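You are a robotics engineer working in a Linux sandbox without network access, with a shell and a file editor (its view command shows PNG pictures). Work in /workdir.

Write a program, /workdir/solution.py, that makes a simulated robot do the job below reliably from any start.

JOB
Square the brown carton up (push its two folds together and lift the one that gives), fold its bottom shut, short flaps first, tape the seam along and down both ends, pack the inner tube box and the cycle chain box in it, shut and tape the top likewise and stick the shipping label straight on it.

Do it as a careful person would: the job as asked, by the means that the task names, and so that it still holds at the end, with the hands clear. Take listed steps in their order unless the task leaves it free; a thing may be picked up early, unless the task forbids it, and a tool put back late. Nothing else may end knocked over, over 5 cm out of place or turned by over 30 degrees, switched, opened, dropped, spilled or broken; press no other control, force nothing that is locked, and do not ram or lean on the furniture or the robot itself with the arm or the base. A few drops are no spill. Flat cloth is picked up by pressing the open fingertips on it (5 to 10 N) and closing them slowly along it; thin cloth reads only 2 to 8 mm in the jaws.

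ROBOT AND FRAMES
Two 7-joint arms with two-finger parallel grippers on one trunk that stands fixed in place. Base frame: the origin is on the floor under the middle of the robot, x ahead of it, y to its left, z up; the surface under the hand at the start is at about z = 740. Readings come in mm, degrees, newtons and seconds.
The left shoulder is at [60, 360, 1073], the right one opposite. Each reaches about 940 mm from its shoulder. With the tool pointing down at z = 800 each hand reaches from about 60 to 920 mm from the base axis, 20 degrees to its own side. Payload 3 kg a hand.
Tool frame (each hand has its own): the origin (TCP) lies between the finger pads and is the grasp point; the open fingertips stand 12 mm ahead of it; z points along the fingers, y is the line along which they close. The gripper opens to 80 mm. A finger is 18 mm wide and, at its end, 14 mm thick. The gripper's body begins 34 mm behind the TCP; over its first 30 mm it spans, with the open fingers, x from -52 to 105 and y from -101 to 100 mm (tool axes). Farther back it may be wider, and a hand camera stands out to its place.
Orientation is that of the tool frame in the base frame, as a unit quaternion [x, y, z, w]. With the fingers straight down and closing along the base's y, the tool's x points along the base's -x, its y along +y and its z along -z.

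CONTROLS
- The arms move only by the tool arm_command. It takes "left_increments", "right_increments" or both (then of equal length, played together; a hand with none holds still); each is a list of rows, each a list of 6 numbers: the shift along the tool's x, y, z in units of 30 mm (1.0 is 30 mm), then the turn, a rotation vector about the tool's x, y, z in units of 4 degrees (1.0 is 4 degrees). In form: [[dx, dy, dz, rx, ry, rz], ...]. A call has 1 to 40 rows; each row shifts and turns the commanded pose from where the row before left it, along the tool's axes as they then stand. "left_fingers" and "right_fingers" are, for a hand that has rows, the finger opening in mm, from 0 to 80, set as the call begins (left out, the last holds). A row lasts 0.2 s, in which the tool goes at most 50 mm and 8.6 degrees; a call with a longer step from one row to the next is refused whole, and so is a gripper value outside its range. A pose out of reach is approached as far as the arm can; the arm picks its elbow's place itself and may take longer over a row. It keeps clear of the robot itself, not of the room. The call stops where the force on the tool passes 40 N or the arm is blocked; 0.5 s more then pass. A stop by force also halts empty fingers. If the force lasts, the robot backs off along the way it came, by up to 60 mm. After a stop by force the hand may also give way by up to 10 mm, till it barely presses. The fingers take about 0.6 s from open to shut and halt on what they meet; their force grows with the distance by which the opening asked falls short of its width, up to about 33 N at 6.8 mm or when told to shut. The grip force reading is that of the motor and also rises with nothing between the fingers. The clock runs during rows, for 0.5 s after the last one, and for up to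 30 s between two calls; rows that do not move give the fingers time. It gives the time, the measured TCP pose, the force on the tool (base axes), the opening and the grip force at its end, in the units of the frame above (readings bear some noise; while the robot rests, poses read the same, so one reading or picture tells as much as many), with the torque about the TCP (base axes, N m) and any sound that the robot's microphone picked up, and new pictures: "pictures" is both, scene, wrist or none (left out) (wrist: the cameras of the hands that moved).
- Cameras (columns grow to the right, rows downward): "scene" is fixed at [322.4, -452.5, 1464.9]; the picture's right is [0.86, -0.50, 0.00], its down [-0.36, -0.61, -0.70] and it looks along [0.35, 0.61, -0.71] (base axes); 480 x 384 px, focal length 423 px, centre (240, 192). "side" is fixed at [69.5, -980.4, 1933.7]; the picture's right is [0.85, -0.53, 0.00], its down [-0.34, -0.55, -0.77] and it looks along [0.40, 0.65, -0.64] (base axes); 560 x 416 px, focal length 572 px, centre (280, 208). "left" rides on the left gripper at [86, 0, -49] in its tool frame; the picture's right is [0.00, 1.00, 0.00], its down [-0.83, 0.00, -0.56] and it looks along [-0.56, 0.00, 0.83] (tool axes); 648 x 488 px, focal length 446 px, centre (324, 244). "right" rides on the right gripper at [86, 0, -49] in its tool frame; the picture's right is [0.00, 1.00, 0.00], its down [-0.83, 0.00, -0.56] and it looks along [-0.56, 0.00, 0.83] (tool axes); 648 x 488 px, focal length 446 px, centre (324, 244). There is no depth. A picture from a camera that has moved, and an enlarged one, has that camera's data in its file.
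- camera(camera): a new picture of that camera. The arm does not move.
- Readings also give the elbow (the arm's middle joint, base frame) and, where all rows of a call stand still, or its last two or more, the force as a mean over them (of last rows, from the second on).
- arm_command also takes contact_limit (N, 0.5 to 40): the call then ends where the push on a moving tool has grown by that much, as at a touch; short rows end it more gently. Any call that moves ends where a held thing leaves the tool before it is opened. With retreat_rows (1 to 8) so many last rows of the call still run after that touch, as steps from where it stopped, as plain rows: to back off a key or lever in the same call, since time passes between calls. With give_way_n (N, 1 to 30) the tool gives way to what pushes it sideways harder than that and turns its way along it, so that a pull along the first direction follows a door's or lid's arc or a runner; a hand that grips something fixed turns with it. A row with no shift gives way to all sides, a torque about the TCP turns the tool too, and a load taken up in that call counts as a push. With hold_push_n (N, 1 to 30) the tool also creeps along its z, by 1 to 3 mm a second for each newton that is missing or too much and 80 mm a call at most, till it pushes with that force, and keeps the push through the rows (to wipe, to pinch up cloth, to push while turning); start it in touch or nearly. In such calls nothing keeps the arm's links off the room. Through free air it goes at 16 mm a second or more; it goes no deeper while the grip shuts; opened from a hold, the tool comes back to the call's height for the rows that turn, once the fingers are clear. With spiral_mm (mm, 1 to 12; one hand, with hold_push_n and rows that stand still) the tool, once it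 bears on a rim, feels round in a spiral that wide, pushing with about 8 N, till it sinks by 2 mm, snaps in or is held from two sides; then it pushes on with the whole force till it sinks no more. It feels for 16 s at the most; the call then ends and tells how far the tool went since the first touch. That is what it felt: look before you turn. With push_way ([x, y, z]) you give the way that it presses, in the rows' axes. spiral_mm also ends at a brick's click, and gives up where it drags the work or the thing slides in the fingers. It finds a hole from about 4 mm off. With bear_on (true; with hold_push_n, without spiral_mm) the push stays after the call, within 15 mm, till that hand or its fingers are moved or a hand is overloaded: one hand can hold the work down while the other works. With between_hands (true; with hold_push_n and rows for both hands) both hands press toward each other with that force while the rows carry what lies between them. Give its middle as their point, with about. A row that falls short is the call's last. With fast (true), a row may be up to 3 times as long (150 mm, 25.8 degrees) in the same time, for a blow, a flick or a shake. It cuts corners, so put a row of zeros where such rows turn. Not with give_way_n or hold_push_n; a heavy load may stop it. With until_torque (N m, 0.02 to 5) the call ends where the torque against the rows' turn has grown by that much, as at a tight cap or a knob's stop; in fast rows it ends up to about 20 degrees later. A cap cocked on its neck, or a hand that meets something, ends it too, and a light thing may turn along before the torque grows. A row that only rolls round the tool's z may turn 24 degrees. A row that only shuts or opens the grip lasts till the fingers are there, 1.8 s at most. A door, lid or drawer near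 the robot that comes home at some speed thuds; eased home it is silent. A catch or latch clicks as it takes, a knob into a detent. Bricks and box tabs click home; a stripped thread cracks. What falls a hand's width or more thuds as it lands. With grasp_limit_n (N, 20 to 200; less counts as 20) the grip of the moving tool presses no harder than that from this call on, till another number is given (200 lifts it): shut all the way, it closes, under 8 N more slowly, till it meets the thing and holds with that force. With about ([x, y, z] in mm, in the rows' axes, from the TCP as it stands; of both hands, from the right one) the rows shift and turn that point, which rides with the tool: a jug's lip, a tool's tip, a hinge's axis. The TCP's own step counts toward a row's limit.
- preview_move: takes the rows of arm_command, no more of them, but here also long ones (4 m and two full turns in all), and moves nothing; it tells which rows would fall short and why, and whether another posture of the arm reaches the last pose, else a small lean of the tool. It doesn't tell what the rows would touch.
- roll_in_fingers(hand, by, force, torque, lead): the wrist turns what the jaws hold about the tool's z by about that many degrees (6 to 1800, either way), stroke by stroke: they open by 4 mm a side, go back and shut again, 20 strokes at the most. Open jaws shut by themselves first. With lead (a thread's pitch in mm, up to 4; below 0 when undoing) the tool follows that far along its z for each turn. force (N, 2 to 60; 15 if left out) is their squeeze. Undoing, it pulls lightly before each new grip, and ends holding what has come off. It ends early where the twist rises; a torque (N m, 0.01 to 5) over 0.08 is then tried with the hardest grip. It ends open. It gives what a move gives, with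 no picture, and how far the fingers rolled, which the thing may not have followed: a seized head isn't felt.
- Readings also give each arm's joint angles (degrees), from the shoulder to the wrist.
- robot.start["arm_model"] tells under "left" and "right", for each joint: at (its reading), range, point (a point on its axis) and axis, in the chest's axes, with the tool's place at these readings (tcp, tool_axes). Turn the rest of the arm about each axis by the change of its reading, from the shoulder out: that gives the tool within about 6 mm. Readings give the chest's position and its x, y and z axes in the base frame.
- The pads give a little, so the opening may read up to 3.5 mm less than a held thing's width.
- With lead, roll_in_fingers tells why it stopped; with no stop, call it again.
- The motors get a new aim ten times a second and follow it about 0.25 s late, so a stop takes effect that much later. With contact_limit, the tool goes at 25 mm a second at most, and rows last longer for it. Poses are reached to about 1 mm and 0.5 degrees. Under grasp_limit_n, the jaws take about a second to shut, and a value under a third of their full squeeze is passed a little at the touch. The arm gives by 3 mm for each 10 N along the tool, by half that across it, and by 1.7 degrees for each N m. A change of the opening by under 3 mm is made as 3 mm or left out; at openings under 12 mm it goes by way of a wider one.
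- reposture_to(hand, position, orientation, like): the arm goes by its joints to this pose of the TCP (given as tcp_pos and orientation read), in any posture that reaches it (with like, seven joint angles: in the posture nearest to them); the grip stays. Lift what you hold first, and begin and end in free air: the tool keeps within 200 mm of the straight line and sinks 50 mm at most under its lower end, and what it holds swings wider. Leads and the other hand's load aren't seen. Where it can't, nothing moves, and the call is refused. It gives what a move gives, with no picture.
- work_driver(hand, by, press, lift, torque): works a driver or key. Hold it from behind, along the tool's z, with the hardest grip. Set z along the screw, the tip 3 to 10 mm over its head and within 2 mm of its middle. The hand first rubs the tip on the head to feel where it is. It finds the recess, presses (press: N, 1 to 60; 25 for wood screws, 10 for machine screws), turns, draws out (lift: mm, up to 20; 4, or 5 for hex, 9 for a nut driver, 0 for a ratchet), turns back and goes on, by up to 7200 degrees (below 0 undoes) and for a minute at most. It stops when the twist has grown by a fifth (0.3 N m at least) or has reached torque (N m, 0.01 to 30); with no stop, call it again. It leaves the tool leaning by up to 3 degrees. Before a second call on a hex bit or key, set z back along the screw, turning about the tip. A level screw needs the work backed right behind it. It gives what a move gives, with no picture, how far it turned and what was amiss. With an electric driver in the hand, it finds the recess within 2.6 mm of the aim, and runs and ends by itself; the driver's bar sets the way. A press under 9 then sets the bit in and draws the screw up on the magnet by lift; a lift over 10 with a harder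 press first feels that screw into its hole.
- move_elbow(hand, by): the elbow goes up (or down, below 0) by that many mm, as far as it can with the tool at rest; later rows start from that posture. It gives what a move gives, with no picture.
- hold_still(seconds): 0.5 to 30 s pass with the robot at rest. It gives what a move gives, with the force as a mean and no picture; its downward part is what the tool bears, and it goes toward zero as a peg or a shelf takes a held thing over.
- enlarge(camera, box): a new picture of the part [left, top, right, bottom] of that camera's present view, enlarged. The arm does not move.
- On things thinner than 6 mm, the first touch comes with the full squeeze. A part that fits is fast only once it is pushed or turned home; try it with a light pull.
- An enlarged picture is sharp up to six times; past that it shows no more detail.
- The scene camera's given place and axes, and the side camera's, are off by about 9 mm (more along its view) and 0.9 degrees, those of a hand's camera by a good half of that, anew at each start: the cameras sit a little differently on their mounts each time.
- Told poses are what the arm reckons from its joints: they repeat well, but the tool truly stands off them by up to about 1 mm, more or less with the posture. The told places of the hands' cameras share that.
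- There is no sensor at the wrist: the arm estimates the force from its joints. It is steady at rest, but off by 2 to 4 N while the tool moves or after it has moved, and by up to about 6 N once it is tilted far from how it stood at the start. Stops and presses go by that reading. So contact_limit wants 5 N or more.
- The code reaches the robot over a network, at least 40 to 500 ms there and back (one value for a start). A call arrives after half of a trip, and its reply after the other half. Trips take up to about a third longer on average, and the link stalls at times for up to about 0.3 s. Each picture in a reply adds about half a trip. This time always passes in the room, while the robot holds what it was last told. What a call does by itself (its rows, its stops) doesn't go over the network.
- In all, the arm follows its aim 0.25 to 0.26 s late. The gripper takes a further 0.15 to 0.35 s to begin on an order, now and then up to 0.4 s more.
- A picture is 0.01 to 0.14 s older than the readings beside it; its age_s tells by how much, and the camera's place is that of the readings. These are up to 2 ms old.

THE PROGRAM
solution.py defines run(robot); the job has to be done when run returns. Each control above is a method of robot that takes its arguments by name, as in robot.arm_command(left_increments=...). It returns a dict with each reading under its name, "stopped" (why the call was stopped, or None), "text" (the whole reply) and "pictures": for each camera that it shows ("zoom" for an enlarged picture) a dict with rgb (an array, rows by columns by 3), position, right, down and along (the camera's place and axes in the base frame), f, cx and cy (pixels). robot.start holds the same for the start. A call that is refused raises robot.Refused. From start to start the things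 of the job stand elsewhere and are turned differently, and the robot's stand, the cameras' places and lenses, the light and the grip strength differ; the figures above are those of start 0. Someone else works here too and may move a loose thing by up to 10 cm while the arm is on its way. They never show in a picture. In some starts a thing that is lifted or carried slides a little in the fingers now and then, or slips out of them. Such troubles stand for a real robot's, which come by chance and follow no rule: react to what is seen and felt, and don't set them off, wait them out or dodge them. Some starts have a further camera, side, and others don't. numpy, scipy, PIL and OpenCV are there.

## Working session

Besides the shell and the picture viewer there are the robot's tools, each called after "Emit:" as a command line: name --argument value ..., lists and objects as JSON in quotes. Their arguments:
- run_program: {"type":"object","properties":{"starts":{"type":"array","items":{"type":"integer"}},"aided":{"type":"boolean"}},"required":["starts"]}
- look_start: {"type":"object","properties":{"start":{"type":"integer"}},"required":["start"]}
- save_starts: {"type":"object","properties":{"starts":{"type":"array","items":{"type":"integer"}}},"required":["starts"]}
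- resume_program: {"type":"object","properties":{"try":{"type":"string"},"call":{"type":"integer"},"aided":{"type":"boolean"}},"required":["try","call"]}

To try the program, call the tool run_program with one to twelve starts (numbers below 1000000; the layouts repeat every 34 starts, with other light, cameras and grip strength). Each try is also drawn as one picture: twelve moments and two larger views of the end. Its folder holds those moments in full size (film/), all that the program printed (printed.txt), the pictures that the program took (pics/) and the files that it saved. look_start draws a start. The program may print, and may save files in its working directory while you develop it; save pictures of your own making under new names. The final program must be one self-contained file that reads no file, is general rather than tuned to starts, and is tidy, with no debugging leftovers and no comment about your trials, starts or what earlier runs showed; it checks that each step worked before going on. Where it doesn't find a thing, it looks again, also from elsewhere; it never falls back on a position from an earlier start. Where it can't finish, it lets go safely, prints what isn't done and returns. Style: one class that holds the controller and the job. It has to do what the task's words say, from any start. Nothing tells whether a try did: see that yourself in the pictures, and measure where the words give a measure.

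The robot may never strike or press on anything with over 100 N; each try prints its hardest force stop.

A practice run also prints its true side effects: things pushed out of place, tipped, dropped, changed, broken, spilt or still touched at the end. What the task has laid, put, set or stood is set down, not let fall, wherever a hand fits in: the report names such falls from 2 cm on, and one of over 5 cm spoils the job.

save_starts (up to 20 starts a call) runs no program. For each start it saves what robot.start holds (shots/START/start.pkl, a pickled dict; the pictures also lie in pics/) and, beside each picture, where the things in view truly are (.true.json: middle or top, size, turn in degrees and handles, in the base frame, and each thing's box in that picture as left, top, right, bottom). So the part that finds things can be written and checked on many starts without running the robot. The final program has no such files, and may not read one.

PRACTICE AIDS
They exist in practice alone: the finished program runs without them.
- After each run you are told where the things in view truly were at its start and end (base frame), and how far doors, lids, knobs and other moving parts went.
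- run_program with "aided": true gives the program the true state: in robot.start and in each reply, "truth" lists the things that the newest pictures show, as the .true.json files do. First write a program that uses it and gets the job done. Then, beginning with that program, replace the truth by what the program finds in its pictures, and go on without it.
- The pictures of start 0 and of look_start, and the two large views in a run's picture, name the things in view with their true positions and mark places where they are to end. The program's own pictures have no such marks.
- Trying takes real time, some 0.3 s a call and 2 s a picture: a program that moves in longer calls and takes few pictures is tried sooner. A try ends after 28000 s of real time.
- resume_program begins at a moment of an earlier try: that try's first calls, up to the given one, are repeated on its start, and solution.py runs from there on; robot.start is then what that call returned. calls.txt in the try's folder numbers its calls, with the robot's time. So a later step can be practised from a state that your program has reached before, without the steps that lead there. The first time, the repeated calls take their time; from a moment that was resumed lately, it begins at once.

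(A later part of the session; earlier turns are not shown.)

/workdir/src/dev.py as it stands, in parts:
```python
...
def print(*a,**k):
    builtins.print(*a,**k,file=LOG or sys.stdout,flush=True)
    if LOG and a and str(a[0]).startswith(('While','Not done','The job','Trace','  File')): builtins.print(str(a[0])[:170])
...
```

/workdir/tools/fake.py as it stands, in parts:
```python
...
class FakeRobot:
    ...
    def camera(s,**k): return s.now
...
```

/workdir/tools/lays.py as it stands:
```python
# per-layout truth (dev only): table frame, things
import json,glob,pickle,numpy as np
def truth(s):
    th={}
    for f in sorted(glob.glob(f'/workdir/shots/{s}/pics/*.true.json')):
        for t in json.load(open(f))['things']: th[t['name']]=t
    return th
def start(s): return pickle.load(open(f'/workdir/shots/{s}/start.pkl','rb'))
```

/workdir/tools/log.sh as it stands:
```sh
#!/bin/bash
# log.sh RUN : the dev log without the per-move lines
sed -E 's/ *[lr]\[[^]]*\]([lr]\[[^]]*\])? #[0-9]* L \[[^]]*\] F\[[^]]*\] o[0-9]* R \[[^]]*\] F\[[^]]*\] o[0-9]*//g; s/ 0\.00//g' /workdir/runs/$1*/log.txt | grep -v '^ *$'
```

```bash
cd /workdir; ls runs | tail -12; tools/log.sh 098_start117 | cut -c1-260 | head -120
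```

```text
094_start95
095_start95
096_start95
097_start95
098_start104
098_start110
098_start113
098_start117
098_start142
098_start146
098_start149
098_start152
<inner [10.   0.6] -0.4><cycle [ 0.6 -9.9] 0.1><label [ 4.3 -1.7] 2.6>
    C q0.46 on its side (526,148|-72.7) sh 6 [-1  0  0  0]  err [-2.8  0.7 -4.7] lw=2 rw=2 #19
<inner [-2.6 -1.4] -0.5><cycle [0.6 2.1] 0.4><label [0.8 2.7] -0.2><tape  [ 2.9 -6.2] -0.4>
    C q0.93 on its side (524,148|-71.3) sh 5 [ 0  2 -1  1]  err [-1.1  0.3 -4. ] lw=2 rw=2 #35
== squaring the carton #35 t61 cpu18
  slide the carton: 4/296 score 6 #38 {155/157}{106/106}
    C q0.91 on its side (550,147|-123.0) sh 6 [-1  3 -1  1]  err [-1.1  0.6 -4.5] lw=2 rw=2 #53
== squaring the carton #53 t123 cpu61
  square the carton: 0/1 score 13 #55 {140/144}{131/136}   !stop #61 L [654 309 756] F[ 2  0 -1] o40 R [444 -16 753] F[ 0 -1  2] o40
[] [-17.7  41.5  21.4 113.4 -30.2  30.5 -97.4] [ 33.7  31.4   6.7 130.7 -11.5  19.   -6.9]
While squaring the carton, a move fell short: stopped in row 10 (right hand): the force on the tool passed its limit at 40 N (the readings are from after the stop); the commanded pose is now the measured one; looking again.
    C q0.96 on its side (550,147|-122.8) sh 5 [ 1  2 -1  1]  err [-1.8  0.5 -3.7] lw=2 rw=2 #71
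== squaring the carton #71 t181 cpu84
  square the carton: 0/1 score 12 #73 {121/124}{101/105}
    C q0.63 on its side (551,145|-121.6) sh 83 [ 0  2 -1  1]  err [-0.8  2.7 -0.4] lw=81 rw=81 #93
    C q0.63 on its side (551,145|-121.6) sh 83 [ 0  2 -1  1]  err [-0.8  2.7 -0.4] lw=81 rw=81 #93
== standing the carton up, bottom uppermost #93 t251 cpu103
  stand the carton up: 35/80 score 8 #97 {133/155}
    C q0.74 standing (534,142|-1.0) sh 82 [ 0  0 -3 -1]  err [-3.5 -1.4  0.5] lw=81 rw=81 #112
    C q0.73 standing (534,142|-0.9) sh 82 [ 0  0 -2 -1]  err [-3.3 -1.6  0.5] lw=81 rw=81 #112
== folding the bottom's short flaps #112 t311 cpu123
  fold the short flaps: 0/1 score 19 #115 {150/202}{150/199}
    C q0.78 standing (533,144|0.1) sh 88 [ 0 -1 68 70]  err [-2.9 -2.1  0.5] lbf=69 lw=88 rbf=69 rw=88 #131
== folding the bottom's long flaps #131 t356 cpu124
  fold the long flaps: 0/4 score 17 #135 {219/257}{156/269}
    C q0.67 standing (536,143|0.1) sh 90 [51 48 79 77]  err [-3.2 -1.7  0.5] Kbf=53 fbf=52 lw=89 rw=89 #169
    C q0.67 standing (536,143|-0.0) sh 90 [51 48 81 77]  err [-2.9 -2.   0.5] Kbf=53 fbf=52 lw=89 rw=89 #169
== taping the bottom #169 t453 cpu128
  turn the carton: 1/18 score 17 #172 {87/88}{112/122}
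    C q0.71 standing (511,100|81.0) sh 89 [53 52 78 82]  err [1.1 0.5 0.5] Kbf=53 fbf=52 lw=92 rw=92 #190
    C q0.71 standing (512,100|80.9) sh 89 [52 52 78 81]  err [1.  0.5 0.5] Kbf=53 fbf=52 lw=92 rw=92 #190
== taping the bottom #190 t502 cpu138
<tape  [0.5 1.1] 2.6>  take the tape gun: 0/1 score 20 #200 {64/116}(h 11.1)  tape the seam: 0/9 score 4 #211 (gun [-0.6  0.1 -0.3])(h 12.3){291/321}[l 19.2>19.2 +0mm o-1.1](rip1)[r 5.9>5.9 +0mm o+0.2](rip1)(rip1)(rip1)[r 7.7>10.5 +1mm o+0.0](rip1)(rip6)(rip1)
    C q0.81 standing (515,104|80.9) sh 90 [83 77 85 83]  err [-2.8 -3.   0.5] lw=92 rw=92 #254
== inspecting the bottom's tape #254 t647 cpu141
 0.12/0.04 0.03/0.12 -0.10/0.22 -0.20/0.34 0.46/-0.04 0.45/-0.05 0.58/-0.14 0.57/-0.12 0.54/-0.15 0.49/-0.13 0.81/-0.18 0.79/-0.20
    C q0.63 standing (514,103|81.2) sh 93 [90 90 90 90]  err [-1.1 -1.7  0.5] lw=92 rw=92 #268
    C q0.60 standing (514,103|81.2) sh 93 [90 90 90 90]  err [-1.5 -1.7  0.5] lw=92 rw=92 #268
    C q0.74 standing (514,102|80.7) sh 92 [90 90 90 90]  err [-1.1 -1.2  0.5] lw=92 rw=92 #274
    C q0.74 standing (514,102|80.7) sh 92 [90 90 90 90]  err [-1.  -1.2  0.5] lw=92 rw=92 #274
== turning the carton over #274 t678 cpu146
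  lay the carton down: 1/12 score 11 #277 {164/171}{115/124}
    C q0.62 on its end (648,113|112.9) sh 86 [ 0 -1  1  0]  err [-4.7 -1.6  0.3] lw=92 rw=92 #296
    C q0.62 on its end (648,113|112.9) sh 86 [ 0 -1  1  0]  err [-4.7 -1.6  0.3] lw=92 rw=92 #296
== standing the carton up, top uppermost #296 t752 cpu185
  stand the carton up: 29/84 score 19 #298 {75/91}
    C q0.78 standing (535,173|0.3) sh 86 [ 3 -5 -2  0]  err [-5.1  2.5 -0.2] lw=92 rw=92 #313
== packing the inner tube box #313 t806 cpu205
<inner [-3.1  0.5] -0.3>  pack the inner tube box: 29/112 score 1 #323 {110/110}   !stop #328 L [571 430 789] F[ 1 -5  1] o62 R [ 280 -600 1270] F[ 0  0 -1] o58
[] [ 10.3  26.5 -15.8 133.   12.7  21.8  -5.3] [-14.2 -43.9 -20.3 125.4 -14.1  96.6 -30.9]
   !stop #329 L [570 429 779] F[-1  0  0] o63 R [ 280 -600 1270] F[-1 -1 -2] o58
[] [  9.6  28.  -14.8 132.7  13.6  20.5  -5.8] [-14.2 -43.9 -20.3 125.4 -14.1  96.6 -30.8]
While backing off, a move fell short: stopped in row 3 (left hand): the force on the tool passed its limit at 40 N (the readings are from after the stop); the commanded pose is now the measured one
While packing the inner tube box, a move fell short: stopped in row 1 (left hand): the force on the tool passed its limit at 123 N (the readings are from after the stop); the commanded pose is now the measured one; looking again.
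    C q0.82 standing (533,175|0.1) sh 87 [ -3  -1  -3 -14]  err [-2.6  1.4 -0.2] lw=92 rw=92 #339
== packing the inner tube box #339 t856 cpu207
<inner [ 1.8 -0.5] -0.1>  pack the inner tube box: 0/112 score 1 #351 {102/108}<cycle chain box?>
    C q0.89 standing (532,173|0.6) sh 87 [ -1  -1  -3 -18]  err [-0.6 -0.1 -0.2] lw=92 rw=92 #370
== packing the cycle chain box #370 t914 cpu210
<cycle chain box?><cycle [-1.5  3.9] 0.6>  pack the cycle chain box: 5/52 score 18 #385 {85/86}(thud1)
    C q0.92 standing (533,174|0.3) sh 88 [-4 -3 -6  0]  err [-1.  -0.3  0.4] lw=92 #403
== folding the top's short flaps #403 t980 cpu213
  fold the short flaps: 0/1 score 17 #406 {110/147}{75/138}
    C q0.92 standing (535,174|0.4) sh 88 [-2 -1 68 67]  err [-3.7 -0.6 -0.2] ltf=69 lw=92 rtf=69 rw=92 #421
== folding the top's long flaps #421 t1022 cpu214
  fold the long flaps: 2/4 score 12 #423 {186/224}{80/148}
    C q0.85 standing (535,175|0.7) sh 88 [55 50 82 75]  err [-1.3 -2.  -0.2] Ktf=53 ftf=52 lw=92 #458
== taping the top #458 t1117 cpu216
  turn the carton: 1/3 score 15 #461 {140/142}{58/62}
    C q0.70 standing (515,181|84.7) sh 88 [50 49 75 73]  err [-0.3  1.1 -0.2] Ktf=53 ftf=52 lw=92 rw=92 #479
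    C q0.70 standing (515,181|84.7) sh 88 [50 49 75 73]  err [-0.3  1.1 -0.2] Ktf=53 ftf=52 lw=92 rw=92 #479
== taping the top #479 t1168 cpu228
<tape  [ 9.6 -2.6] 0.4>  take the tape gun: 0/1 score 20 #487 {97/116}   !stop #491 L [602  17 991] F[1 0 1] o44 R [ 581 -154  807] F[-1  3  2] o60
[] [ -2.5  20.5  34.7 110.4   2.3  44.7 -61.9] [ 16.4  27.8   4.8 124.5  -4.6  27.7  17.1]
While taping the top, a move fell short: stopped in row 8 (right hand): the force on the tool passed its limit at 40 N (the readings are from after the stop); the commanded pose is now the measured one; looking again.
    C q0.73 standing (514,178|85.4) sh 87 [49 51 78 77]  err [ 0.3  4.6 -0.2] Ktf=53 ftf=52 lw=92 rw=92 #499
    C q0.71 standing (514,178|85.4) sh 87 [49 51 79 78]  err [ 0.3  4.6 -0.2] Ktf=53 ftf=52 lw=92 rw=92 #499
== taping the top #499 t1204 cpu231
<tape  [8.9 2.4] -0.4>  take the tape gun: 0/1 score 20 #506 {86/123}(h 11.3)  tape the seam: 6/9 score 4 #516 (gun [-5.4 -0.3  1.2])(h 12.6){185/270}[l 20.0>20.0 +0mm o-0.7](rip1)[r 4.9>5.1 +5mm o+0.2](rip1)(rip1)[r 2.9>10.8 +5mm o+0.0](rip1)(rip6)(rip1)[l 29
    C q0.93 standing (516,184|85.1) sh 88 [79 78 89 83]  err [-1.3 -1.7 -0.2] lw=92 rw=92 #562
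== inspecting the top's tape #562 t1342 cpu234
 0.08/0.07 0.03/0.10 -0.09/0.20 -0.17/0.28 0.40/-0.07 0.39/-0.04 0.56/-0.15 0.51/-0.13 0.56/-0.12 0.60/-0.12 0.61/-0.12 0.57/-0.09
    C q0.81 standing (516,185|85.1) sh 86 [90 90 90 90]  err [-1.2 -2.3 -0.2] lw=92 rw=92 #578
== taking the label #578 t1368 cpu235
<label [-3.1  0. ] 0.1>  take the label: 2/56 score 4 #587 {27/63}While taking the label, the label is not where it was; looking again.
    C q0.87 standing (516,186|85.2) sh 88 [90 90 90 90]  err [-1.2 -3.3 -0.2] lw=92 rw=92 #595
== taking the label #595 t1399 cpu236
<label [-2.7 -1.5] 0.3>  take the label: 2/56 score 4 #604 {39/63}  carry the label over: 2/4 score 5 #613 
    C q0.82 standing (515,185|84.9) sh 88 [90 90 90 90]  err [-0.8 -2.1 -0.2] lw=92 rw=92 #622
== sticking the label on #622 t1452 cpu238
  carry the label over: 3/4 score 5 #623 
    TWIST -1.5 [-3.   1.7  2.2] sag [20.7] share 0.78 #629
  carry the label over: 2/4 score 5 #629 {51/62}  FAILED hold the label down [-13.2 -13.3 -99.  -99. ]
    right: | arm 19 q4 35@0/4 own 200@0 miss 0
== pressing the label down #638 t1483 cpu239
  press the label down: 1/8 score 20 #645 [l 12.7>12.7 +0mm o+0.0]   !stop #651 L [525 218 847] F[2 0 2] o30 R [ 498   27 1088] F[-3  1  1] o50
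[] [ 35.   14.  -16.8 140.2   8.3  26.4   7.4] [  1.1   1.3  37.9 117.6  13.6  52.7 -58.7]
While pressing the label down, a move fell short: stopped in row 4 (left hand): the force on the tool passed its limit at 40 N (the readings are from after the stop); the commanded pose is now the measured one; looking again.
== pressing the label down #653 t1510 cpu239
  press the label down: 1/8 score 20 #660 [l 13.0>13.0 +0mm o+0.0][l 14.7>12.0 -2mm o+0.2][l 10.3>10.3 +0mm o+0.2][l 12.0>12.0 +0mm o+0.2]   !stop #676 L [456 223 847] F[ 1 -1  2] o30 R [ 597   54 1088] F[-3  3  1] o50
[] [ 31.1   5.4 -11.4 153.    2.3  21.6  13.8] [  6.   25.6  34.4  87.1   1.   69.3 -82.7]
While pressing the label down, a move fell short: stopped in row 4 (left hand): the force on the tool passed its limit at 40 N (the readings are from after the stop); the commanded pose is now the measured one; looking again.
== pressing the label down #678 t1548 cpu240
  press the label down: 4/8 score 20 #685 [r 9.4>9.4 +0mm o+0.6][r 13.8>10.1 -1mm o+0.4][r 9.9>9.9 +0mm o+0.4][r 9.6>9.6 +0mm o+0.6][r 9.8>9.8 +0mm o+0.6]LABEL 1.1 [32.2 15.5 20. ] -94.0
The job is done.
```

```bash
cd /workdir; ls runs/098_start117* | head -80 | tr '\n' ' '; sed -n 318,335p runs/098_start117*/calls.txt | cut -c1-250
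```

```text
calls.txt ck_112.pkl ck_131.pkl ck_169.pkl ck_190.pkl ck_254.pkl ck_274.pkl ck_296.pkl ck_313.pkl ck_339.pkl ck_35.pkl ck_370.pkl ck_403.pkl ck_421.pkl ck_458.pkl ck_479.pkl ck_499.pkl ck_53.pkl ck_562.pkl ck_578.pkl ck_595.pkl ck_622.pkl ck_638.pkl ck_653.pkl ck_678.pkl ck_71.pkl ck_93.pkl film film.png log.txt pics printed.txt solution.py view_0004.pkl view_0007.pkl view_0010.pkl view_0013.pkl view_0016.pkl view_0019.pkl view_0023.pkl view_0025.pkl view_0031.pkl view_0035.pkl view_0040.pkl view_0042.pkl view_0051.pkl view_0053.pkl view_0057.pkl view_0059.pkl view_0069.pkl view_0071.pkl view_0075.pkl view_0077.pkl view_0091.pkl view_0093.pkl view_0099.pkl view_0110.pkl view_0112.pkl view_0117.pkl view_0119.pkl view_0129.pkl view_0131.pkl view_0137.pkl view_0139.pkl view_0167.pkl view_0169.pkl view_0174.pkl view_0176.pkl view_0188.pkl view_0190.pkl view_0195.pkl view_0197.pkl view_0202.pkl view_0207.pkl view_0213.pkl view_0215.pkl view_0245.pkl view_0252.pkl view_0254.pkl view_0258.pkl 318 816.3 s camera
319 817.8 s hold_still
320 818.1 s camera
321 822.4 s reposture_to
322 824.9 s reposture_to
323 826.8 s reposture_to
324 828.1 s hold_still
325 828.4 s camera
326 830.9 s arm_command
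327 834.0 s arm_command
328 835.2 s arm_command
329 836.7 s arm_command
330 838.7 s arm_command
331 841.9 s arm_command
332 845.9 s arm_command
333 848.5 s reposture_to
334 851.1 s reposture_to
335 852.9 s reposture_to
```

```bash
cd /workdir; python3 tools/off.py 098_start117 2 560 318 320 325 325p; ls runs/098_start117/film; cat runs/098_start117/printed.txt | tail -20
```

```text
00_0s.png
01_41s.png
02_106s.png
03_179s.png
04_289s.png
05_401s.png
06_497s.png
07_712s.png
08_977s.png
09_1203s.png
10_1404s.png
11_1599s.png
While squaring the carton, a move fell short: stopped in row 10 (right hand): the force on the tool passed its limit at 40 N (the readings are from after the stop); the c
While backing off, a move fell short: stopped in row 3 (left hand): the force on the tool passed its limit at 40 N (the readings are from after the stop); the commanded p
While packing the inner tube box, a move fell short: stopped in row 1 (left hand): the force on the tool passed its limit at 123 N (the readings are from after the stop);
While taping the top, a move fell short: stopped in row 8 (right hand): the force on the tool passed its limit at 40 N (the readings are from after the stop); the command
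While taking the label, the label is not where it was; looking again.
While pressing the label down, a move fell short: stopped in row 4 (left hand): the force on the tool passed its limit at 40 N (the readings are from after the stop); the
While pressing the label down, a move fell short: stopped in row 4 (left hand): the force on the tool passed its limit at 40 N (the readings are from after the stop); the
The job is done.
```

View /workdir/v/a.png

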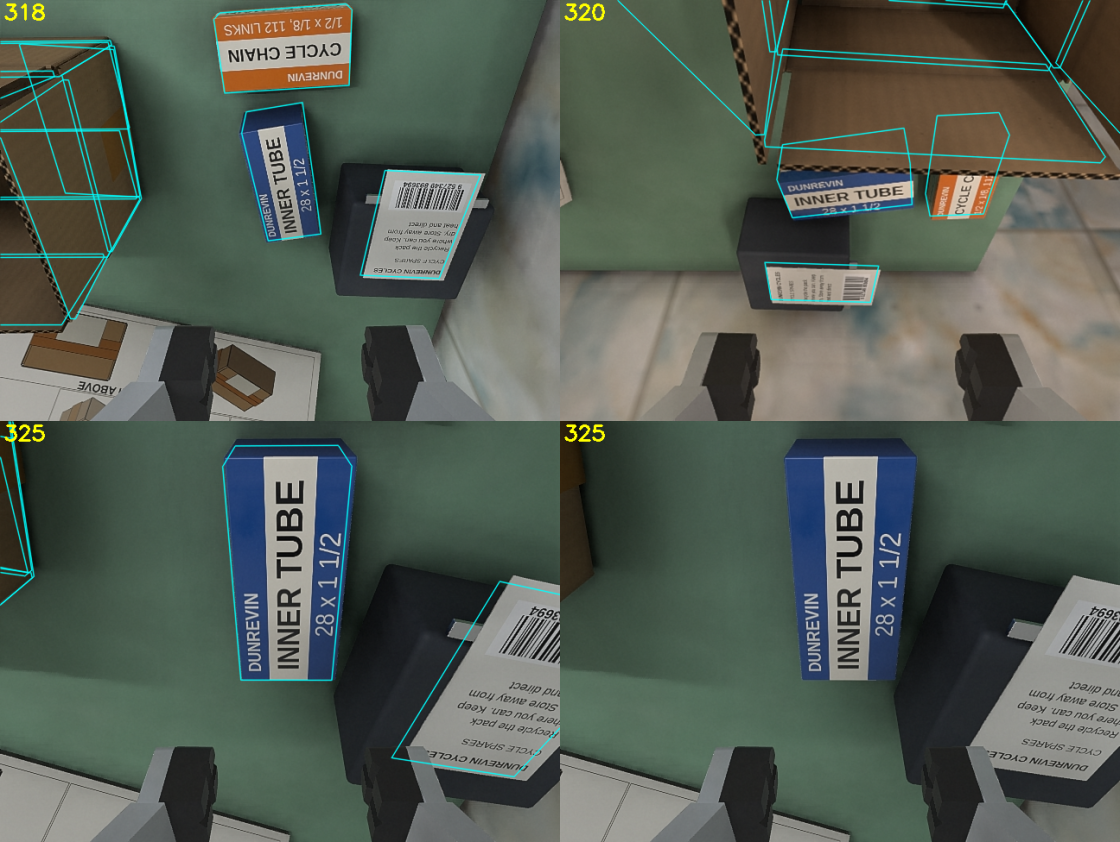

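```bash
cd /workdir; tools/log.sh 098_start146 | grep -n -A14 "packing the inner" | cut -c1-240 | head -60
```

```text
32:== packing the inner tube box #269 t662 cpu136
33-<inner [ 2.2 -0.4] -0.6>  pack the inner tube box: 31/112 score 1 #279 {91/119}   !stop #283 L [597 390 805] F[-3  0  2] o70 R [ 280 -600 1270] F[1 0 1] o58
34-[] [-20.3  26.   15.1 130.8 -18.6  21.5 -79.3] [-37.7 -40.3  -6.2 126.   -4.   94.1 -42.7]
35:While packing the inner tube box, a move fell short: stopped in row 11 (left hand): the force on the tool passed its limit at 50 N (the readings are from after the stop); the commanded pose is now the measured one; looking again.
36-    C q0.81 standing (521,17|0.5) sh 87 [ 0  0  1 -1]  err [ 0.9 -0.5 -0.2] lw=92 rw=92 #292
37:== packing the inner tube box #292 t700 cpu138
38-<inner [ 2.3 -0.6] -0.0>  pack the inner tube box: 31/112 score 1 #308 {107/119}   !stop #312 L [598 389 805] F[-4 -2  4] o70 R [ 281 -600 1270] F[1 0 0] o58
39-[] [-21.6  26.2  16.2 130.8 -19.5  21.3 -78. ] [-18.5 -42.8 -17.8 125.5 -12.1  95.8 -33. ]
40:While packing the inner tube box, a move fell short: stopped in row 11 (left hand): the force on the tool passed its limit at 47 N (the readings are from after the stop); the commanded pose is now the measured one; looking again.
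41-    C q0.88 standing (521,17|-0.0) sh 87 [ 1 -2  2  4]  err [ 0.6 -0.1 -0.2] lw=92 rw=92 #320
42:== packing the inner tube box #320 t750 cpu141
43-<inner [ 2.3 -0.4] -0.1>
44-    C q0.90 standing (521,16|-0.4) sh 87 [1 0 0 1]  err [ 1.2  0.4 -0.2] lw=92 rw=92 #338
45-== packing the cycle chain box #338 t779 cpu143
46-<cycle [ 2.5 -0.6] -0.5>
47-    C q0.88 standing (522,17|-0.2) sh 88 [ 2 -1  1  0]  err [ 0.2 -0.5 -0.2] lw=92 rw=92 #352
48:== packing the inner tube box #352 t800 cpu145
49-<inner [ 2.5 -0.5] -0.2>  pack the inner tube box: 31/112 score 1 #367 {105/119}   !stop #371 L [598 390 805] F[-2  0  4] o70 R [ 281 -600 1270] F[ 0  0 -1] o58
50-[] [-20.3  26.   15.  131.  -18.2  20.8 -79. ] [-18.1 -42.9 -18.  125.5 -12.3  95.9 -32.6]
51:While packing the inner tube box, a move fell short: stopped in row 11 (left hand): the force on the tool passed its limit at 47 N (the readings are from after the stop); the commanded pose is now the measured one; looking again.
52-    C q0.74 standing (520,18|0.7) sh 87 [0 1 1 2]  err [ 1.5 -1.2 -0.2] lw=92 rw=92 #379
53-    C q0.74 standing (520,18|0.7) sh 87 [0 1 1 2]  err [ 1.5 -1.2 -0.2] lw=92 rw=92 #379
54:== packing the inner tube box #379 t850 cpu148
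55-<inner [1.9 0. ] -0.2>  pack the inner tube box: 3/112 score 0 #394 {118/119}   !stop #398 L [598 391 805] F[-3  0  3] o70 R [ 280 -601 1270] F[0 0 0] o58
56-[] [-20.3  26.1  15.1 130.7 -19.4  21.5 102.2] [-23.9 -41.9 -14.8 125.6  -9.9  95.2 -36. ]
57:While packing the inner tube box, a move fell short: stopped in row 11 (left hand): the force on the tool passed its limit at 47 N (the readings are from after the stop); the commanded pose is now the measured one; looking again.
58-    C q0.88 standing (520,17|0.2) sh 87 [0 2 2 3]  err [ 1.6 -0.7 -0.2] lw=92 #406
59:== packing the inner tube box #406 t896 cpu151
60-<inner [2.2 0.1] -0.3>  drag the inner tube box: 86/144 score 16 #418 {92/100}[l 5.1>9.7 +2mm o+0.1]<cycle chain box?>
61-    C q0.85 standing (521,17|0.4) sh 87 [ 0  0 -1 -1]  err [ 1.  -0.5 -0.2] lw=92 rw=92 #432
62:== packing the inner tube box #432 t942 cpu156
63-<inner [ 1.7 -2.1] -0.6>  pack the inner tube box: 31/112 score 6 #444 {107/119}
64-    C q0.90 standing (520,18|0.0) sh 87 [-1  1  1  1]  err [ 1.6 -0.6 -0.2] lw=92 rw=92 #462
65-== packing the cycle chain box #462 t998 cpu159
66-<cycle [ 1.  -0.7] -0.7>  pack the cycle chain box: 0/56 score 19 #478 {94/108}
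67-    C q0.98 standing (521,17|-0.3) sh 88 [ 1 -1  0  1]  err [ 0.9  0.  -0.2] lw=92 rw=92 #497
68-== folding the top's short flaps #497 t1064 cpu161
69-  fold the short flaps: 0/1 score 17 #500 {131/161}{171/180}
70-    C q0.92 standing (521,18|-0.6) sh 88 [ 1 -1 66 71]  err [ 0.7 -0.1 -0.2] ltf=68 lw=92 rtf=69 rw=92 #515
71-== folding the top's long flaps #515 t1105 cpu162
72-  fold the long flaps: 0/4 score 12 #518 {152/153}{206/223}
73-    C q0.88 standing (520,18|-0.8) sh 88 [55 53 81 84]  err [ 1.1  0.4 -0.2] Ktf=53 ftf=52 lw=92 rw=92 #550
74-== taping the top #550 t1192 cpu164
75-  turn the carton: 7/30 score 20 #552 {104/110}{141/141}   !stop #561 L [640 134 834] F[ 2  0 -2] o28 R [505 -93 831] F[ 1 -2 -2] o36
76-[] [ -5.   36.   27.6 109.5 -25.4  41.1 -71.1] [ 26.3  19.7   4.4 133.1  -4.2  27.7 -36.5]
```

```bash
cd /workdir; cat exp.py; cat > solution.py <<'E'
import numpy as np
def run(robot):
    s=robot.start
    print(s.get('text','')[:1500])
    for c in ('left','scene','side'):
        try:
            r=robot.camera(camera=c)
            for t in r.get('truth',[]):
                if any(k in t['name'] for k in ('inner','label','feeder','chain')): print(c,t)
        except robot.Refused as e: print(e)
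E
```

```text
def main(b):
    b.run()
```

Emit:
resume_program --try "098_start117" --call 327 --aided true

```text
start 117: the program ran to its end; ended at 835 s after 3 calls; force stops 1, the hardest at 40 N; side effects: spares label feed is still touched; picture: runs/099_start117/film.png
truly, at the start (base frame, mm): brown carton middle [499.0, 219.0, 742.0], turned -71.0 degrees; inner tube box middle [568.0, 430.0, 764.0], turned -170.0 degrees; brown carton inside top [461.0, 207.0, 818.0], turned -71.0 degrees; cycle chain box middle [458.0, 432.0, 756.0], turned -87.0 degrees; shipping label middle [594.0, 546.0, 815.0], turned -93.0 degrees; brown carton back wall middle [547.0, 78.0, 751.0], turned to 178.0 degrees (shut 90.0, open 0.0); brown carton back top flap middle [627.0, 105.0, 751.0], turned to 0.0 degrees (shut 90.0, open 0.0); brown carton right wall middle [559.0, 44.0, 744.0], turned to 2.0 degrees (shut 90.0, open 0.0); brown carton back bottom flap middle [468.0, 50.0, 751.0], turned to 0.0 degrees (shut 90.0, open 0.0); brown carton right top flap middle [635.0, 70.0, 744.0], turned to -0.0 degrees (shut 90.0, open 0.0); brown carton right bottom flap middle [483.0, 18.0, 744.0], turned to -0.0 degrees (shut 90.0, open 0.0); brown carton front top flap middle [578.0, 247.0, 742.0], turned to 0.0 degrees (shut 90.0, open 0.0); brown carton left wall middle [488.0, 253.0, 748.0], turned to 2.0 degrees (shut 90.0, open 0.0); brown carton front bottom flap middle [420.0, 192.0, 742.0], turned to 0.0 degrees (shut 90.0, open 0.0); brown carton left top flap middle [563.0, 278.0, 748.0], turned to 0.0 degrees (shut 90.0, open 0.0); brown carton left bottom flap middle [412.0, 227.0, 748.0], turned to 0.0 degrees (shut 90.0,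 open 0.0)
truly, at the end (base frame, mm): brown carton middle [453.0, 179.0, 787.0], turned 90.0 degrees; inner tube box middle [568.0, 430.0, 764.0], turned -170.0 degrees; cycle chain box middle [458.0, 432.0, 756.0], turned -87.0 degrees; shipping label middle [594.0, 546.0, 815.0], turned -93.0 degrees; label feeder middle [620.0, 544.0, 777.0], turned -93.0 degrees; brown carton right wall middle [530.0, 288.0, 787.0], turned to 92.3 degrees (shut 90.0, open 0.0); brown carton right top flap middle [530.0, 288.0, 867.0], turned to 0.0 degrees (shut 90.0, open 0.0); brown carton right bottom flap middle [528.0, 250.0, 746.0], turned to 89.9 degrees (shut 90.0, open 0.0); brown carton back wall middle [607.0, 173.0, 787.0], turned to 87.7 degrees (shut 90.0, open 0.0); brown carton back bottom flap middle [569.0, 173.0, 742.0], turned to 90.2 degrees (shut 90.0, open 0.0); brown carton back top flap middle [607.0, 173.0, 871.0], turned to 0.1 degrees (shut 90.0, open 0.0); brown carton front top flap middle [453.0, 179.0, 871.0], turned to -0.1 degrees (shut 90.0, open 0.0); brown carton left bottom flap middle [532.0, 102.0, 746.0], turned to 89.9 degrees (shut 90.0, open 0.0); carton leaflet middle [888.0, 253.0, 873.0], turned -108.0 degrees; brown carton left wall middle [530.0, 64.0, 787.0], turned to 92.3 degrees (shut 90.0, open 0.0); brown carton left top flap middle [530.0, 64.0, 867.0], turned to 0.2 degrees (shut 90.0, open 0.0)
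truly, parts that move: brown carton back wall turns from 90 (shut) to 0 (open) degrees: 178 at the start, 45 to 178 on the way, 87.7 at the end; brown carton back top flap turns from 90 (shut) to 0 (open) degrees: 0 at the start, -0.4 to 1.6 on the way, 0.1 at the end; brown carton right wall turns from 90 (shut) to 0 (open) degrees: 2 at the start, 2 to 135 on the way, 92.3 at the end; brown carton back bottom flap turns from 90 (shut) to 0 (open) degrees: 0 at the start, -1.8 to 90.3 on the way, 90.2 at the end; brown carton right top flap turns from 90 (shut) to 0 (open) degrees: -0 at the start, -0 to -0 on the way, 0 at the end; brown carton right bottom flap turns from 90 (shut) to 0 (open) degrees: -0 at the start, -0 to 116 on the way, 89.9 at the end; brown carton front top flap turns from 90 (shut) to 0 (open) degrees: 0 at the start, -2 to 2.1 on the way, -0.1 at the end; brown carton left wall turns from 90 (shut) to 0 (open) degrees: 2 at the start, 2 to 135 on the way, 92.3 at the end
0]
left_ft_torque: [1.68, -0.13, 0.71]
left_opening: 69.7
left_finger_force: 0.0
left_joint angles: [10.4, 25.8, -15.8, 133.4, 12.7, 21.3, -5.1]
left_elbow: [269.9, 343.9, 1323.1]
right_tcp_pos: [279.0, -600.9, 1269.9]
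right_orientation: [-0.001, 1.0, 0.0, -0.001]
right_contact_force: [0.6, 0.2, -0.8]
right_ft_torque: [-0.01, 0.03, -0.04]
right_opening: 57.6
right_finger_force: 0.0
right_joint angles: [-14.2, -43.9, -20.3, 125.4, -14.1, 96.6, -30.8]
right_elbow: [-105.0, -347.9, 1353.9]
left joints allow a turn about the tool's z of: [250.0, -160.0]
chest position: [-0.6, -0.6, 1072.9]
chest axes: [[1.0, 0.0, 0.0007], [0.0, 1.0, 0.0006], [-0.0007, -0.0006, 1.0]]
stops so far: 1, the hardest at 40 N
left {'name': 'inner tube box', 'centre': [568.0, 430.0, 764.0], 'size': [115.0, 52.0, 48.0], 'yaw': -170.0, 'tilt': 0, 'foot_top_z': [740.0, 788.0]}
left {'name': 'cycle chain box', 'centre': [458.0, 432.0, 756.0], 'size': [100.0, 54.0, 32.0], 'yaw': -87.0, 'tilt': 0, 'foot_top_z': [740.0, 772.0]}
left {'name': 'shipping label', 'centre': [594.0, 546.0, 815.0], 'size': [76.0, 114.0, 0.0], 'yaw': -93.0, 'tilt': 0, 'foot_top_z': [814.0, 816.0]}
left {'name': 'label feeder', 'centre': [620.0, 544.0, 777.0], 'size': [120.0, 118.0, 75.0], 'yaw': -93.0, 'tilt': 0, 'foot_top_z': [740.0, 815.0]}
scene {'name': 'inner tube box', 'centre': [568.0, 430.0, 764.0], 'size': [115.0, 52.0, 48.0], 'yaw': -170.0, 'tilt': 0, 'foot_top_z': [740.0, 788.0]}
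scene {'name': 'cycle chain box', 'centre': [458.0, 432.0, 756.0], 'size': [100.0, 54.0, 32.0], 'yaw': -87.0, 'tilt': 0, 'foot_top_z': [740.0, 772.0]}
scene {'name': 'shipping label', 'centre': [594.0, 546.0, 815.0], 'size': [76.0, 114.0, 0.0], 'yaw': -93.0, 'tilt': 0, 'foot_top_z': [814.0, 816.0]}
scene {'name': 'label feeder', 'centre': [620.0, 544.0, 777.0], 'size': [120.0, 118.0, 75.0], 'yaw': -93.0, 'tilt': 0, 'foot_top_z': [740.0, 815.0]}
side {'name': 'inner tube box', 'centre': [568.0, 430.0, 764.0], 'size': [115.0, 52.0, 48.0], 'yaw': -170.0, 'tilt': 0, 'foot_top_z': [740.0, 788.0]}
side {'name': 'cycle chain box', 'centre': [458.0, 432.0, 756.0], 'size': [100.0, 54.0, 32.0], 'yaw': -87.0, 'tilt': 0, 'foot_top_z': [740.0, 772.0]}
side {'name': 'shipping label', 'centre': [594.0, 546.0, 815.0], 'size': [76.0, 114.0, 0.0], 'yaw': -93.0, 'tilt': 0, 'foot_top_z': [814.0, 816.0]}
side {'name': 'label feeder', 'centre': [620.0, 544.0, 777.0], 'size': [120.0, 118.0, 75.0], 'yaw': -93.0, 'tilt': 0, 'foot_top_z': [740.0, 815.0]}
```

```bash
cd /workdir; head -12 runs/099_start117/printed.txt; ls runs/099_start117/pics | tail; python3 - <<'E'
import cv2,glob
fs=sorted(glob.glob('/workdir/runs/099_start117/pics/*.png'))[-3:]
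print(fs)
import numpy as np
ims=[cv2.resize(cv2.imread(f),(720,560)) for f in fs]
cv2.imwrite('/workdir/v/a.png',np.vstack([np.hstack(ims[:2]),np.hstack([ims[2],ims[2]*0])]))
E
```

```text
clock: 834.0
left_tcp_pos: [572.0, 429.5, 794.6]
left_orientation: [-0.092, 0.996, 0.02, 0.008]
left_contact_force: [-8.0, -6.9, 25.0]
left_ft_torque: [1.68, -0.13, 0.71]
left_opening: 69.7
left_finger_force: 0.0
left_joint angles: [10.4, 25.8, -15.8, 133.4, 12.7, 21.3, -5.1]
left_elbow: [269.9, 343.9, 1323.1]
right_tcp_pos: [279.0, -600.9, 1269.9]
right_orientation: [-0.001, 1.0, 0.0, -0.001]
right_contact_force: [0.6, 0.2, -0.8]
372_left.json
372_left.png
373_scene.json
373_scene.png
374_side.json
374_side.png
['/workdir/runs/099_start117/pics/372_left.png', '/workdir/runs/099_start117/pics/373_scene.png', '/workdir/runs/099_start117/pics/374_side.png']
```

View /workdir/v/a.png

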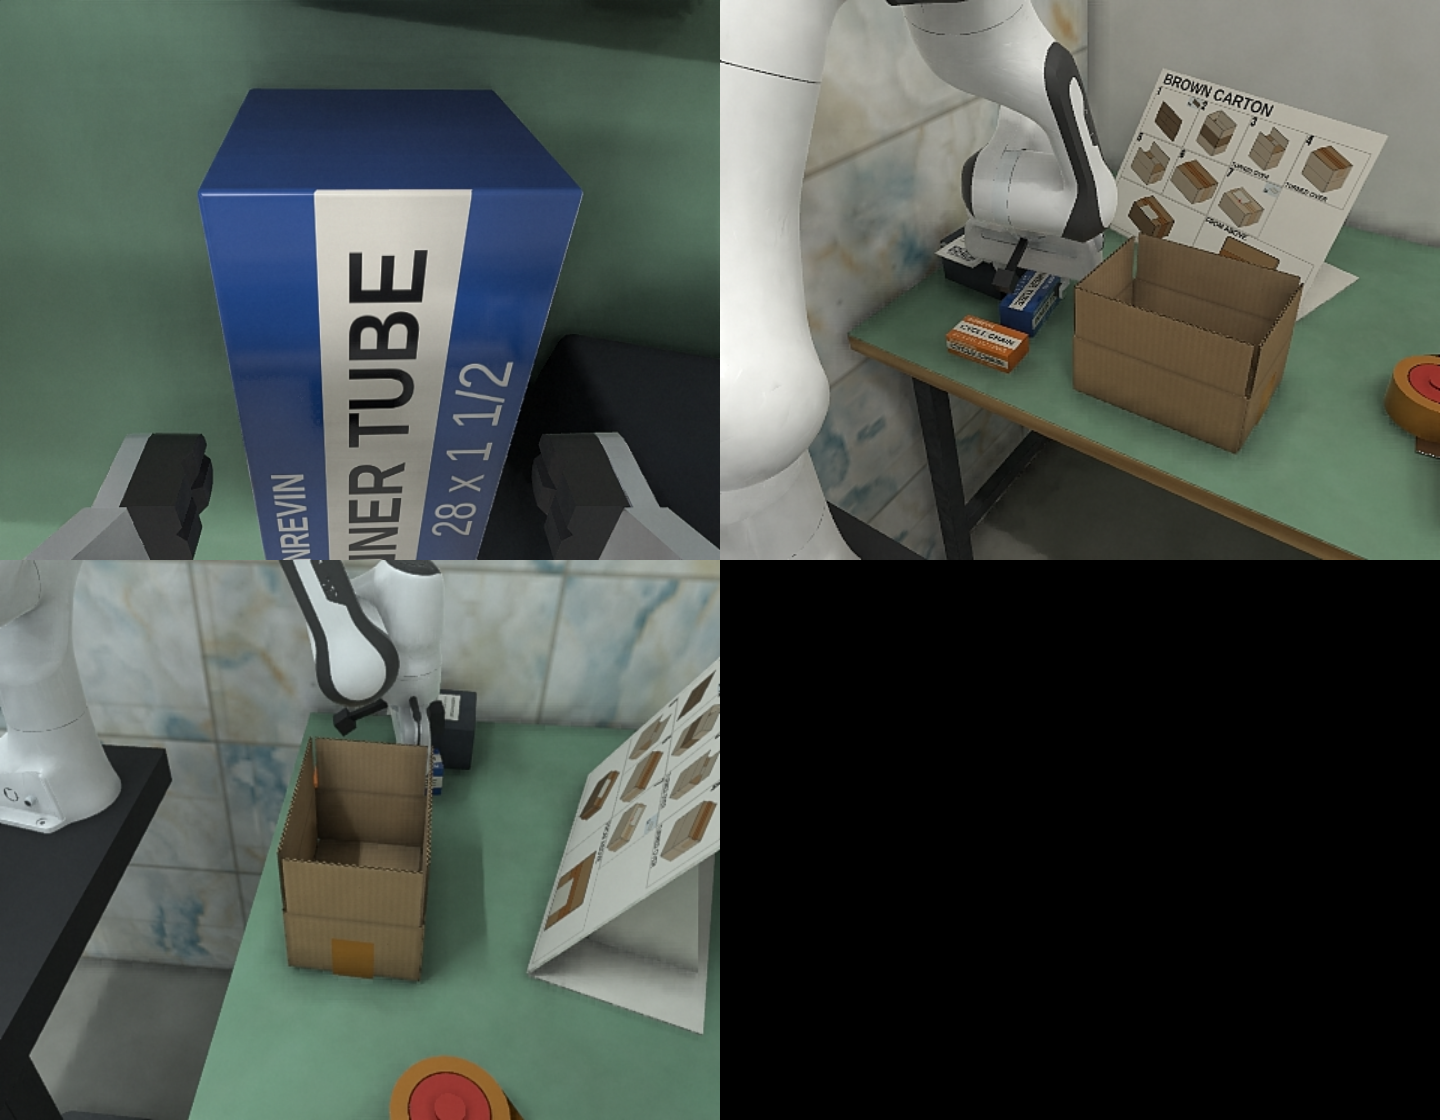

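Emit:
resume_program --try "098_start146" --call 283 --aided true

```text
start 146: the program ran to its end; ended at 687 s after 3 calls; force stops 1, the hardest at 50 N; side effects: none; picture: runs/100_start146/film.png
truly, at the start (base frame, mm): brown carton middle [709.0, 106.0, 742.0], turned -153.0 degrees; inner tube box middle [597.0, 392.0, 764.0], turned -89.0 degrees; brown carton inside top [691.0, 141.0, 818.0], turned -153.0 degrees; cycle chain box middle [523.0, 360.0, 756.0], turned -93.0 degrees; shipping label middle [715.0, 393.0, 815.0], turned -63.0 degrees; brown carton back top flap middle [613.0, -37.0, 751.0], turned to 0.0 degrees (shut 90.0, open 0.0); brown carton right top flap middle [579.0, -49.0, 744.0], turned to -0.0 degrees (shut 90.0, open 0.0); brown carton back wall middle [575.0, 38.0, 751.0], turned to 178.0 degrees (shut 90.0, open 0.0); brown carton right wall middle [543.0, 22.0, 744.0], turned to 2.0 degrees (shut 90.0, open 0.0); brown carton front top flap middle [746.0, 31.0, 742.0], turned to 0.0 degrees (shut 90.0, open 0.0); brown carton back bottom flap middle [537.0, 113.0, 751.0], turned to 0.0 degrees (shut 90.0, open 0.0); brown carton left top flap middle [776.0, 50.0, 748.0], turned to 0.0 degrees (shut 90.0, open 0.0); red tape gun middle [652.0, -233.0, 769.0], turned 5.0 degrees; brown carton right bottom flap middle [507.0, 93.0, 744.0], turned to -0.0 degrees (shut 90.0, open 0.0); brown carton left wall middle [740.0, 121.0, 748.0], turned to 2.0 degrees (shut 90.0, open 0.0); brown carton front bottom flap middle [671.0, 180.0, 742.0], turned to 0.0 degrees (shut 90.0, open 0.0)
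truly, at the end (base frame, mm): brown carton middle [445.0, 19.0, 787.0], turned 90.0 degrees; inner tube box middle [597.0, 392.0, 764.0], turned -89.0 degrees; brown carton inside top [522.0, 20.0, 748.0], turned 90.0 degrees; cycle chain box middle [523.0, 360.0, 756.0], turned -93.0 degrees; shipping label middle [715.0, 393.0, 815.0], turned -63.0 degrees; label feeder middle [738.0, 405.0, 777.0], turned -63.0 degrees; brown carton right wall middle [521.0, 129.0, 787.0], turned to 92.4 degrees (shut 90.0, open 0.0); brown carton right top flap middle [521.0, 129.0, 867.0], turned to 0.0 degrees (shut 90.0, open 0.0); brown carton right bottom flap middle [520.0, 90.0, 746.0], turned to 89.9 degrees (shut 90.0, open 0.0); brown carton back wall middle [598.0, 14.0, 787.0], turned to 87.6 degrees (shut 90.0, open 0.0); brown carton back top flap middle [599.0, 14.0, 871.0], turned to -0.1 degrees (shut 90.0, open 0.0); brown carton back bottom flap middle [560.0, 14.0, 742.0], turned to 90.2 degrees (shut 90.0, open 0.0); brown carton front bottom flap middle [483.0, 20.0, 742.0], turned to 90.2 degrees (shut 90.0, open 0.0); brown carton front top flap middle [445.0, 19.0, 871.0], turned to 0.2 degrees (shut 90.0, open 0.0)
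truly, parts that move: brown carton back top flap turns from 90 (shut) to 0 (open) degrees: 0 at the start, -0.4 to 2.5 on the way, -0.1 at the end; brown carton right top flap turns from 90 (shut) to 0 (open) degrees: -0 at the start, -0 to -0 on the way, 0 at the end; brown carton back wall turns from 90 (shut) to 0 (open) degrees: 178 at the start, 45 to 178 on the way, 87.6 at the end; brown carton right wall turns from 90 (shut) to 0 (open) degrees: 2 at the start, 2 to 135 on the way, 92.4 at the end; brown carton front top flap turns from 90 (shut) to 0 (open) degrees: 0 at the start, -2 to 2.3 on the way, 0.2 at the end; brown carton back bottom flap turns from 90 (shut) to 0 (open) degrees: 0 at the start, -1.9 to 90.3 on the way, 90.2 at the end; brown carton left top flap turns from 90 (shut) to 0 (open) degrees: 0 at the start, 0 to 0.3 on the way, 0.3 at the end; brown carton right bottom flap turns from 90 (shut) to 0 (open) degrees: -0 at the start, -0 to 115.7 on the way, 89.9 at the end
eft_elbow: [264.0, 413.1, 1322.1]
right_tcp_pos: [279.8, -600.0, 1270.1]
right_orientation: [0.0, 1.0, 0.0, 0.0]
right_contact_force: [0.9, 0.2, 0.8]
right_ft_torque: [0.04, 0.0, -0.31]
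right_opening: 57.7
right_finger_force: 0.1
right_joint angles: [-37.7, -40.3, -6.2, 126.0, -4.0, 94.1, -42.7]
right_elbow: [-57.9, -279.9, 1367.2]
left joints allow a turn about the tool's z of: [160.0, -250.0]
chest position: [-0.1, -0.2, 1073.1]
chest axes: [[1.0, 0.0, 0.0002], [0.0, 1.0, 0.0001], [-0.0002, -0.0001, 1.0]]
stops so far: 1, the hardest at 50 N
stopped in row 11 (left hand): the force on the tool passed its limit at 50 N (the readings are from after the stop); the commanded pose is now the measured one
left {'name': 'inner tube box', 'centre': [597.0, 392.0, 764.0], 'size': [115.0, 52.0, 48.0], 'yaw': -89.0, 'tilt': 0, 'foot_top_z': [740.0, 788.0]}
left {'name': 'cycle chain box', 'centre': [523.0, 360.0, 756.0], 'size': [100.0, 54.0, 32.0], 'yaw': -93.0, 'tilt': 0, 'foot_top_z': [740.0, 772.0]}
left {'name': 'shipping label', 'centre': [715.0, 393.0, 815.0], 'size': [76.0, 114.0, 0.0], 'yaw': -63.0, 'tilt': 0, 'foot_top_z': [814.0, 816.0]}
left {'name': 'label feeder', 'centre': [738.0, 405.0, 777.0], 'size': [120.0, 118.0, 75.0], 'yaw': -63.0, 'tilt': 0, 'foot_top_z': [740.0, 815.0]}
scene {'name': 'inner tube box', 'centre': [597.0, 392.0, 764.0], 'size': [115.0, 52.0, 48.0], 'yaw': -89.0, 'tilt': 0, 'foot_top_z': [740.0, 788.0]}
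scene {'name': 'cycle chain box', 'centre': [523.0, 360.0, 756.0], 'size': [100.0, 54.0, 32.0], 'yaw': -93.0, 'tilt': 0, 'foot_top_z': [740.0, 772.0]}
scene {'name': 'shipping label', 'centre': [715.0, 393.0, 815.0], 'size': [76.0, 114.0, 0.0], 'yaw': -63.0, 'tilt': 0, 'foot_top_z': [814.0, 816.0]}
scene {'name': 'label feeder', 'centre': [738.0, 405.0, 777.0], 'size': [120.0, 118.0, 75.0], 'yaw': -63.0, 'tilt': 0, 'foot_top_z': [740.0, 815.0]}
side {'name': 'inner tube box', 'centre': [597.0, 392.0, 764.0], 'size': [115.0, 52.0, 48.0], 'yaw': -89.0, 'tilt': 0, 'foot_top_z': [740.0, 788.0]}
side {'name': 'cycle chain box', 'centre': [523.0, 360.0, 756.0], 'size': [100.0, 54.0, 32.0], 'yaw': -93.0, 'tilt': 0, 'foot_top_z': [740.0, 772.0]}
side {'name': 'shipping label', 'centre': [715.0, 393.0, 815.0], 'size': [76.0, 114.0, 0.0], 'yaw': -63.0, 'tilt': 0, 'foot_top_z': [814.0, 816.0]}
side {'name': 'label feeder', 'centre': [738.0, 405.0, 777.0], 'size': [120.0, 118.0, 75.0], 'yaw': -63.0, 'tilt': 0, 'foot_top_z': [740.0, 815.0]}
```

```bash
cd /workdir; sed -n 278,286p runs/098_start146/calls.txt; head -8 runs/100_start146/printed.txt; grep "^left {" runs/100_start146/printed.txt; python3 - <<'E'
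import cv2,glob
fs=sorted(glob.glob('/workdir/runs/100_start146/pics/*.png'))[-3:]
print(fs)
import numpy as np
ims=[cv2.resize(cv2.imread(f),(600,460)) for f in fs]
cv2.imwrite('/workdir/v/a.png',np.hstack(ims))
E
```

```text
278 677.9 s reposture_to
279 679.0 s reposture_to
280 680.2 s hold_still
281 680.5 s camera
282 682.1 s arm_command
283 685.5 s arm_command
284 688.6 s arm_command
285 692.6 s arm_command
286 694.3 s reposture_to
clock: 685.5
left_tcp_pos: [597.5, 390.1, 805.7]
left_orientation: [0.704, 0.71, 0.025, 0.018]
left_contact_force: [-2.6, -0.5, 2.4]
left_ft_torque: [0.12, 0.0, 0.16]
left_opening: 69.9
left_finger_force: 0.1
left_joint angles: [-20.3, 26.0, 15.1, 130.8, -18.6, 21.5, -79.3]
left {'name': 'inner tube box', 'centre': [597.0, 392.0, 764.0], 'size': [115.0, 52.0, 48.0], 'yaw': -89.0, 'tilt': 0, 'foot_top_z': [740.0, 788.0]}
left {'name': 'cycle chain box', 'centre': [523.0, 360.0, 756.0], 'size': [100.0, 54.0, 32.0], 'yaw': -93.0, 'tilt': 0, 'foot_top_z': [740.0, 772.0]}
left {'name': 'shipping label', 'centre': [715.0, 393.0, 815.0], 'size': [76.0, 114.0, 0.0], 'yaw': -63.0, 'tilt': 0, 'foot_top_z': [814.0, 816.0]}
left {'name': 'label feeder', 'centre': [738.0, 405.0, 777.0], 'size': [120.0, 118.0, 75.0], 'yaw': -63.0, 'tilt': 0, 'foot_top_z': [740.0, 815.0]}
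['/workdir/runs/100_start146/pics/324_left.png', '/workdir/runs/100_start146/pics/325_scene.png', '/workdir/runs/100_start146/pics/326_side.png']
```

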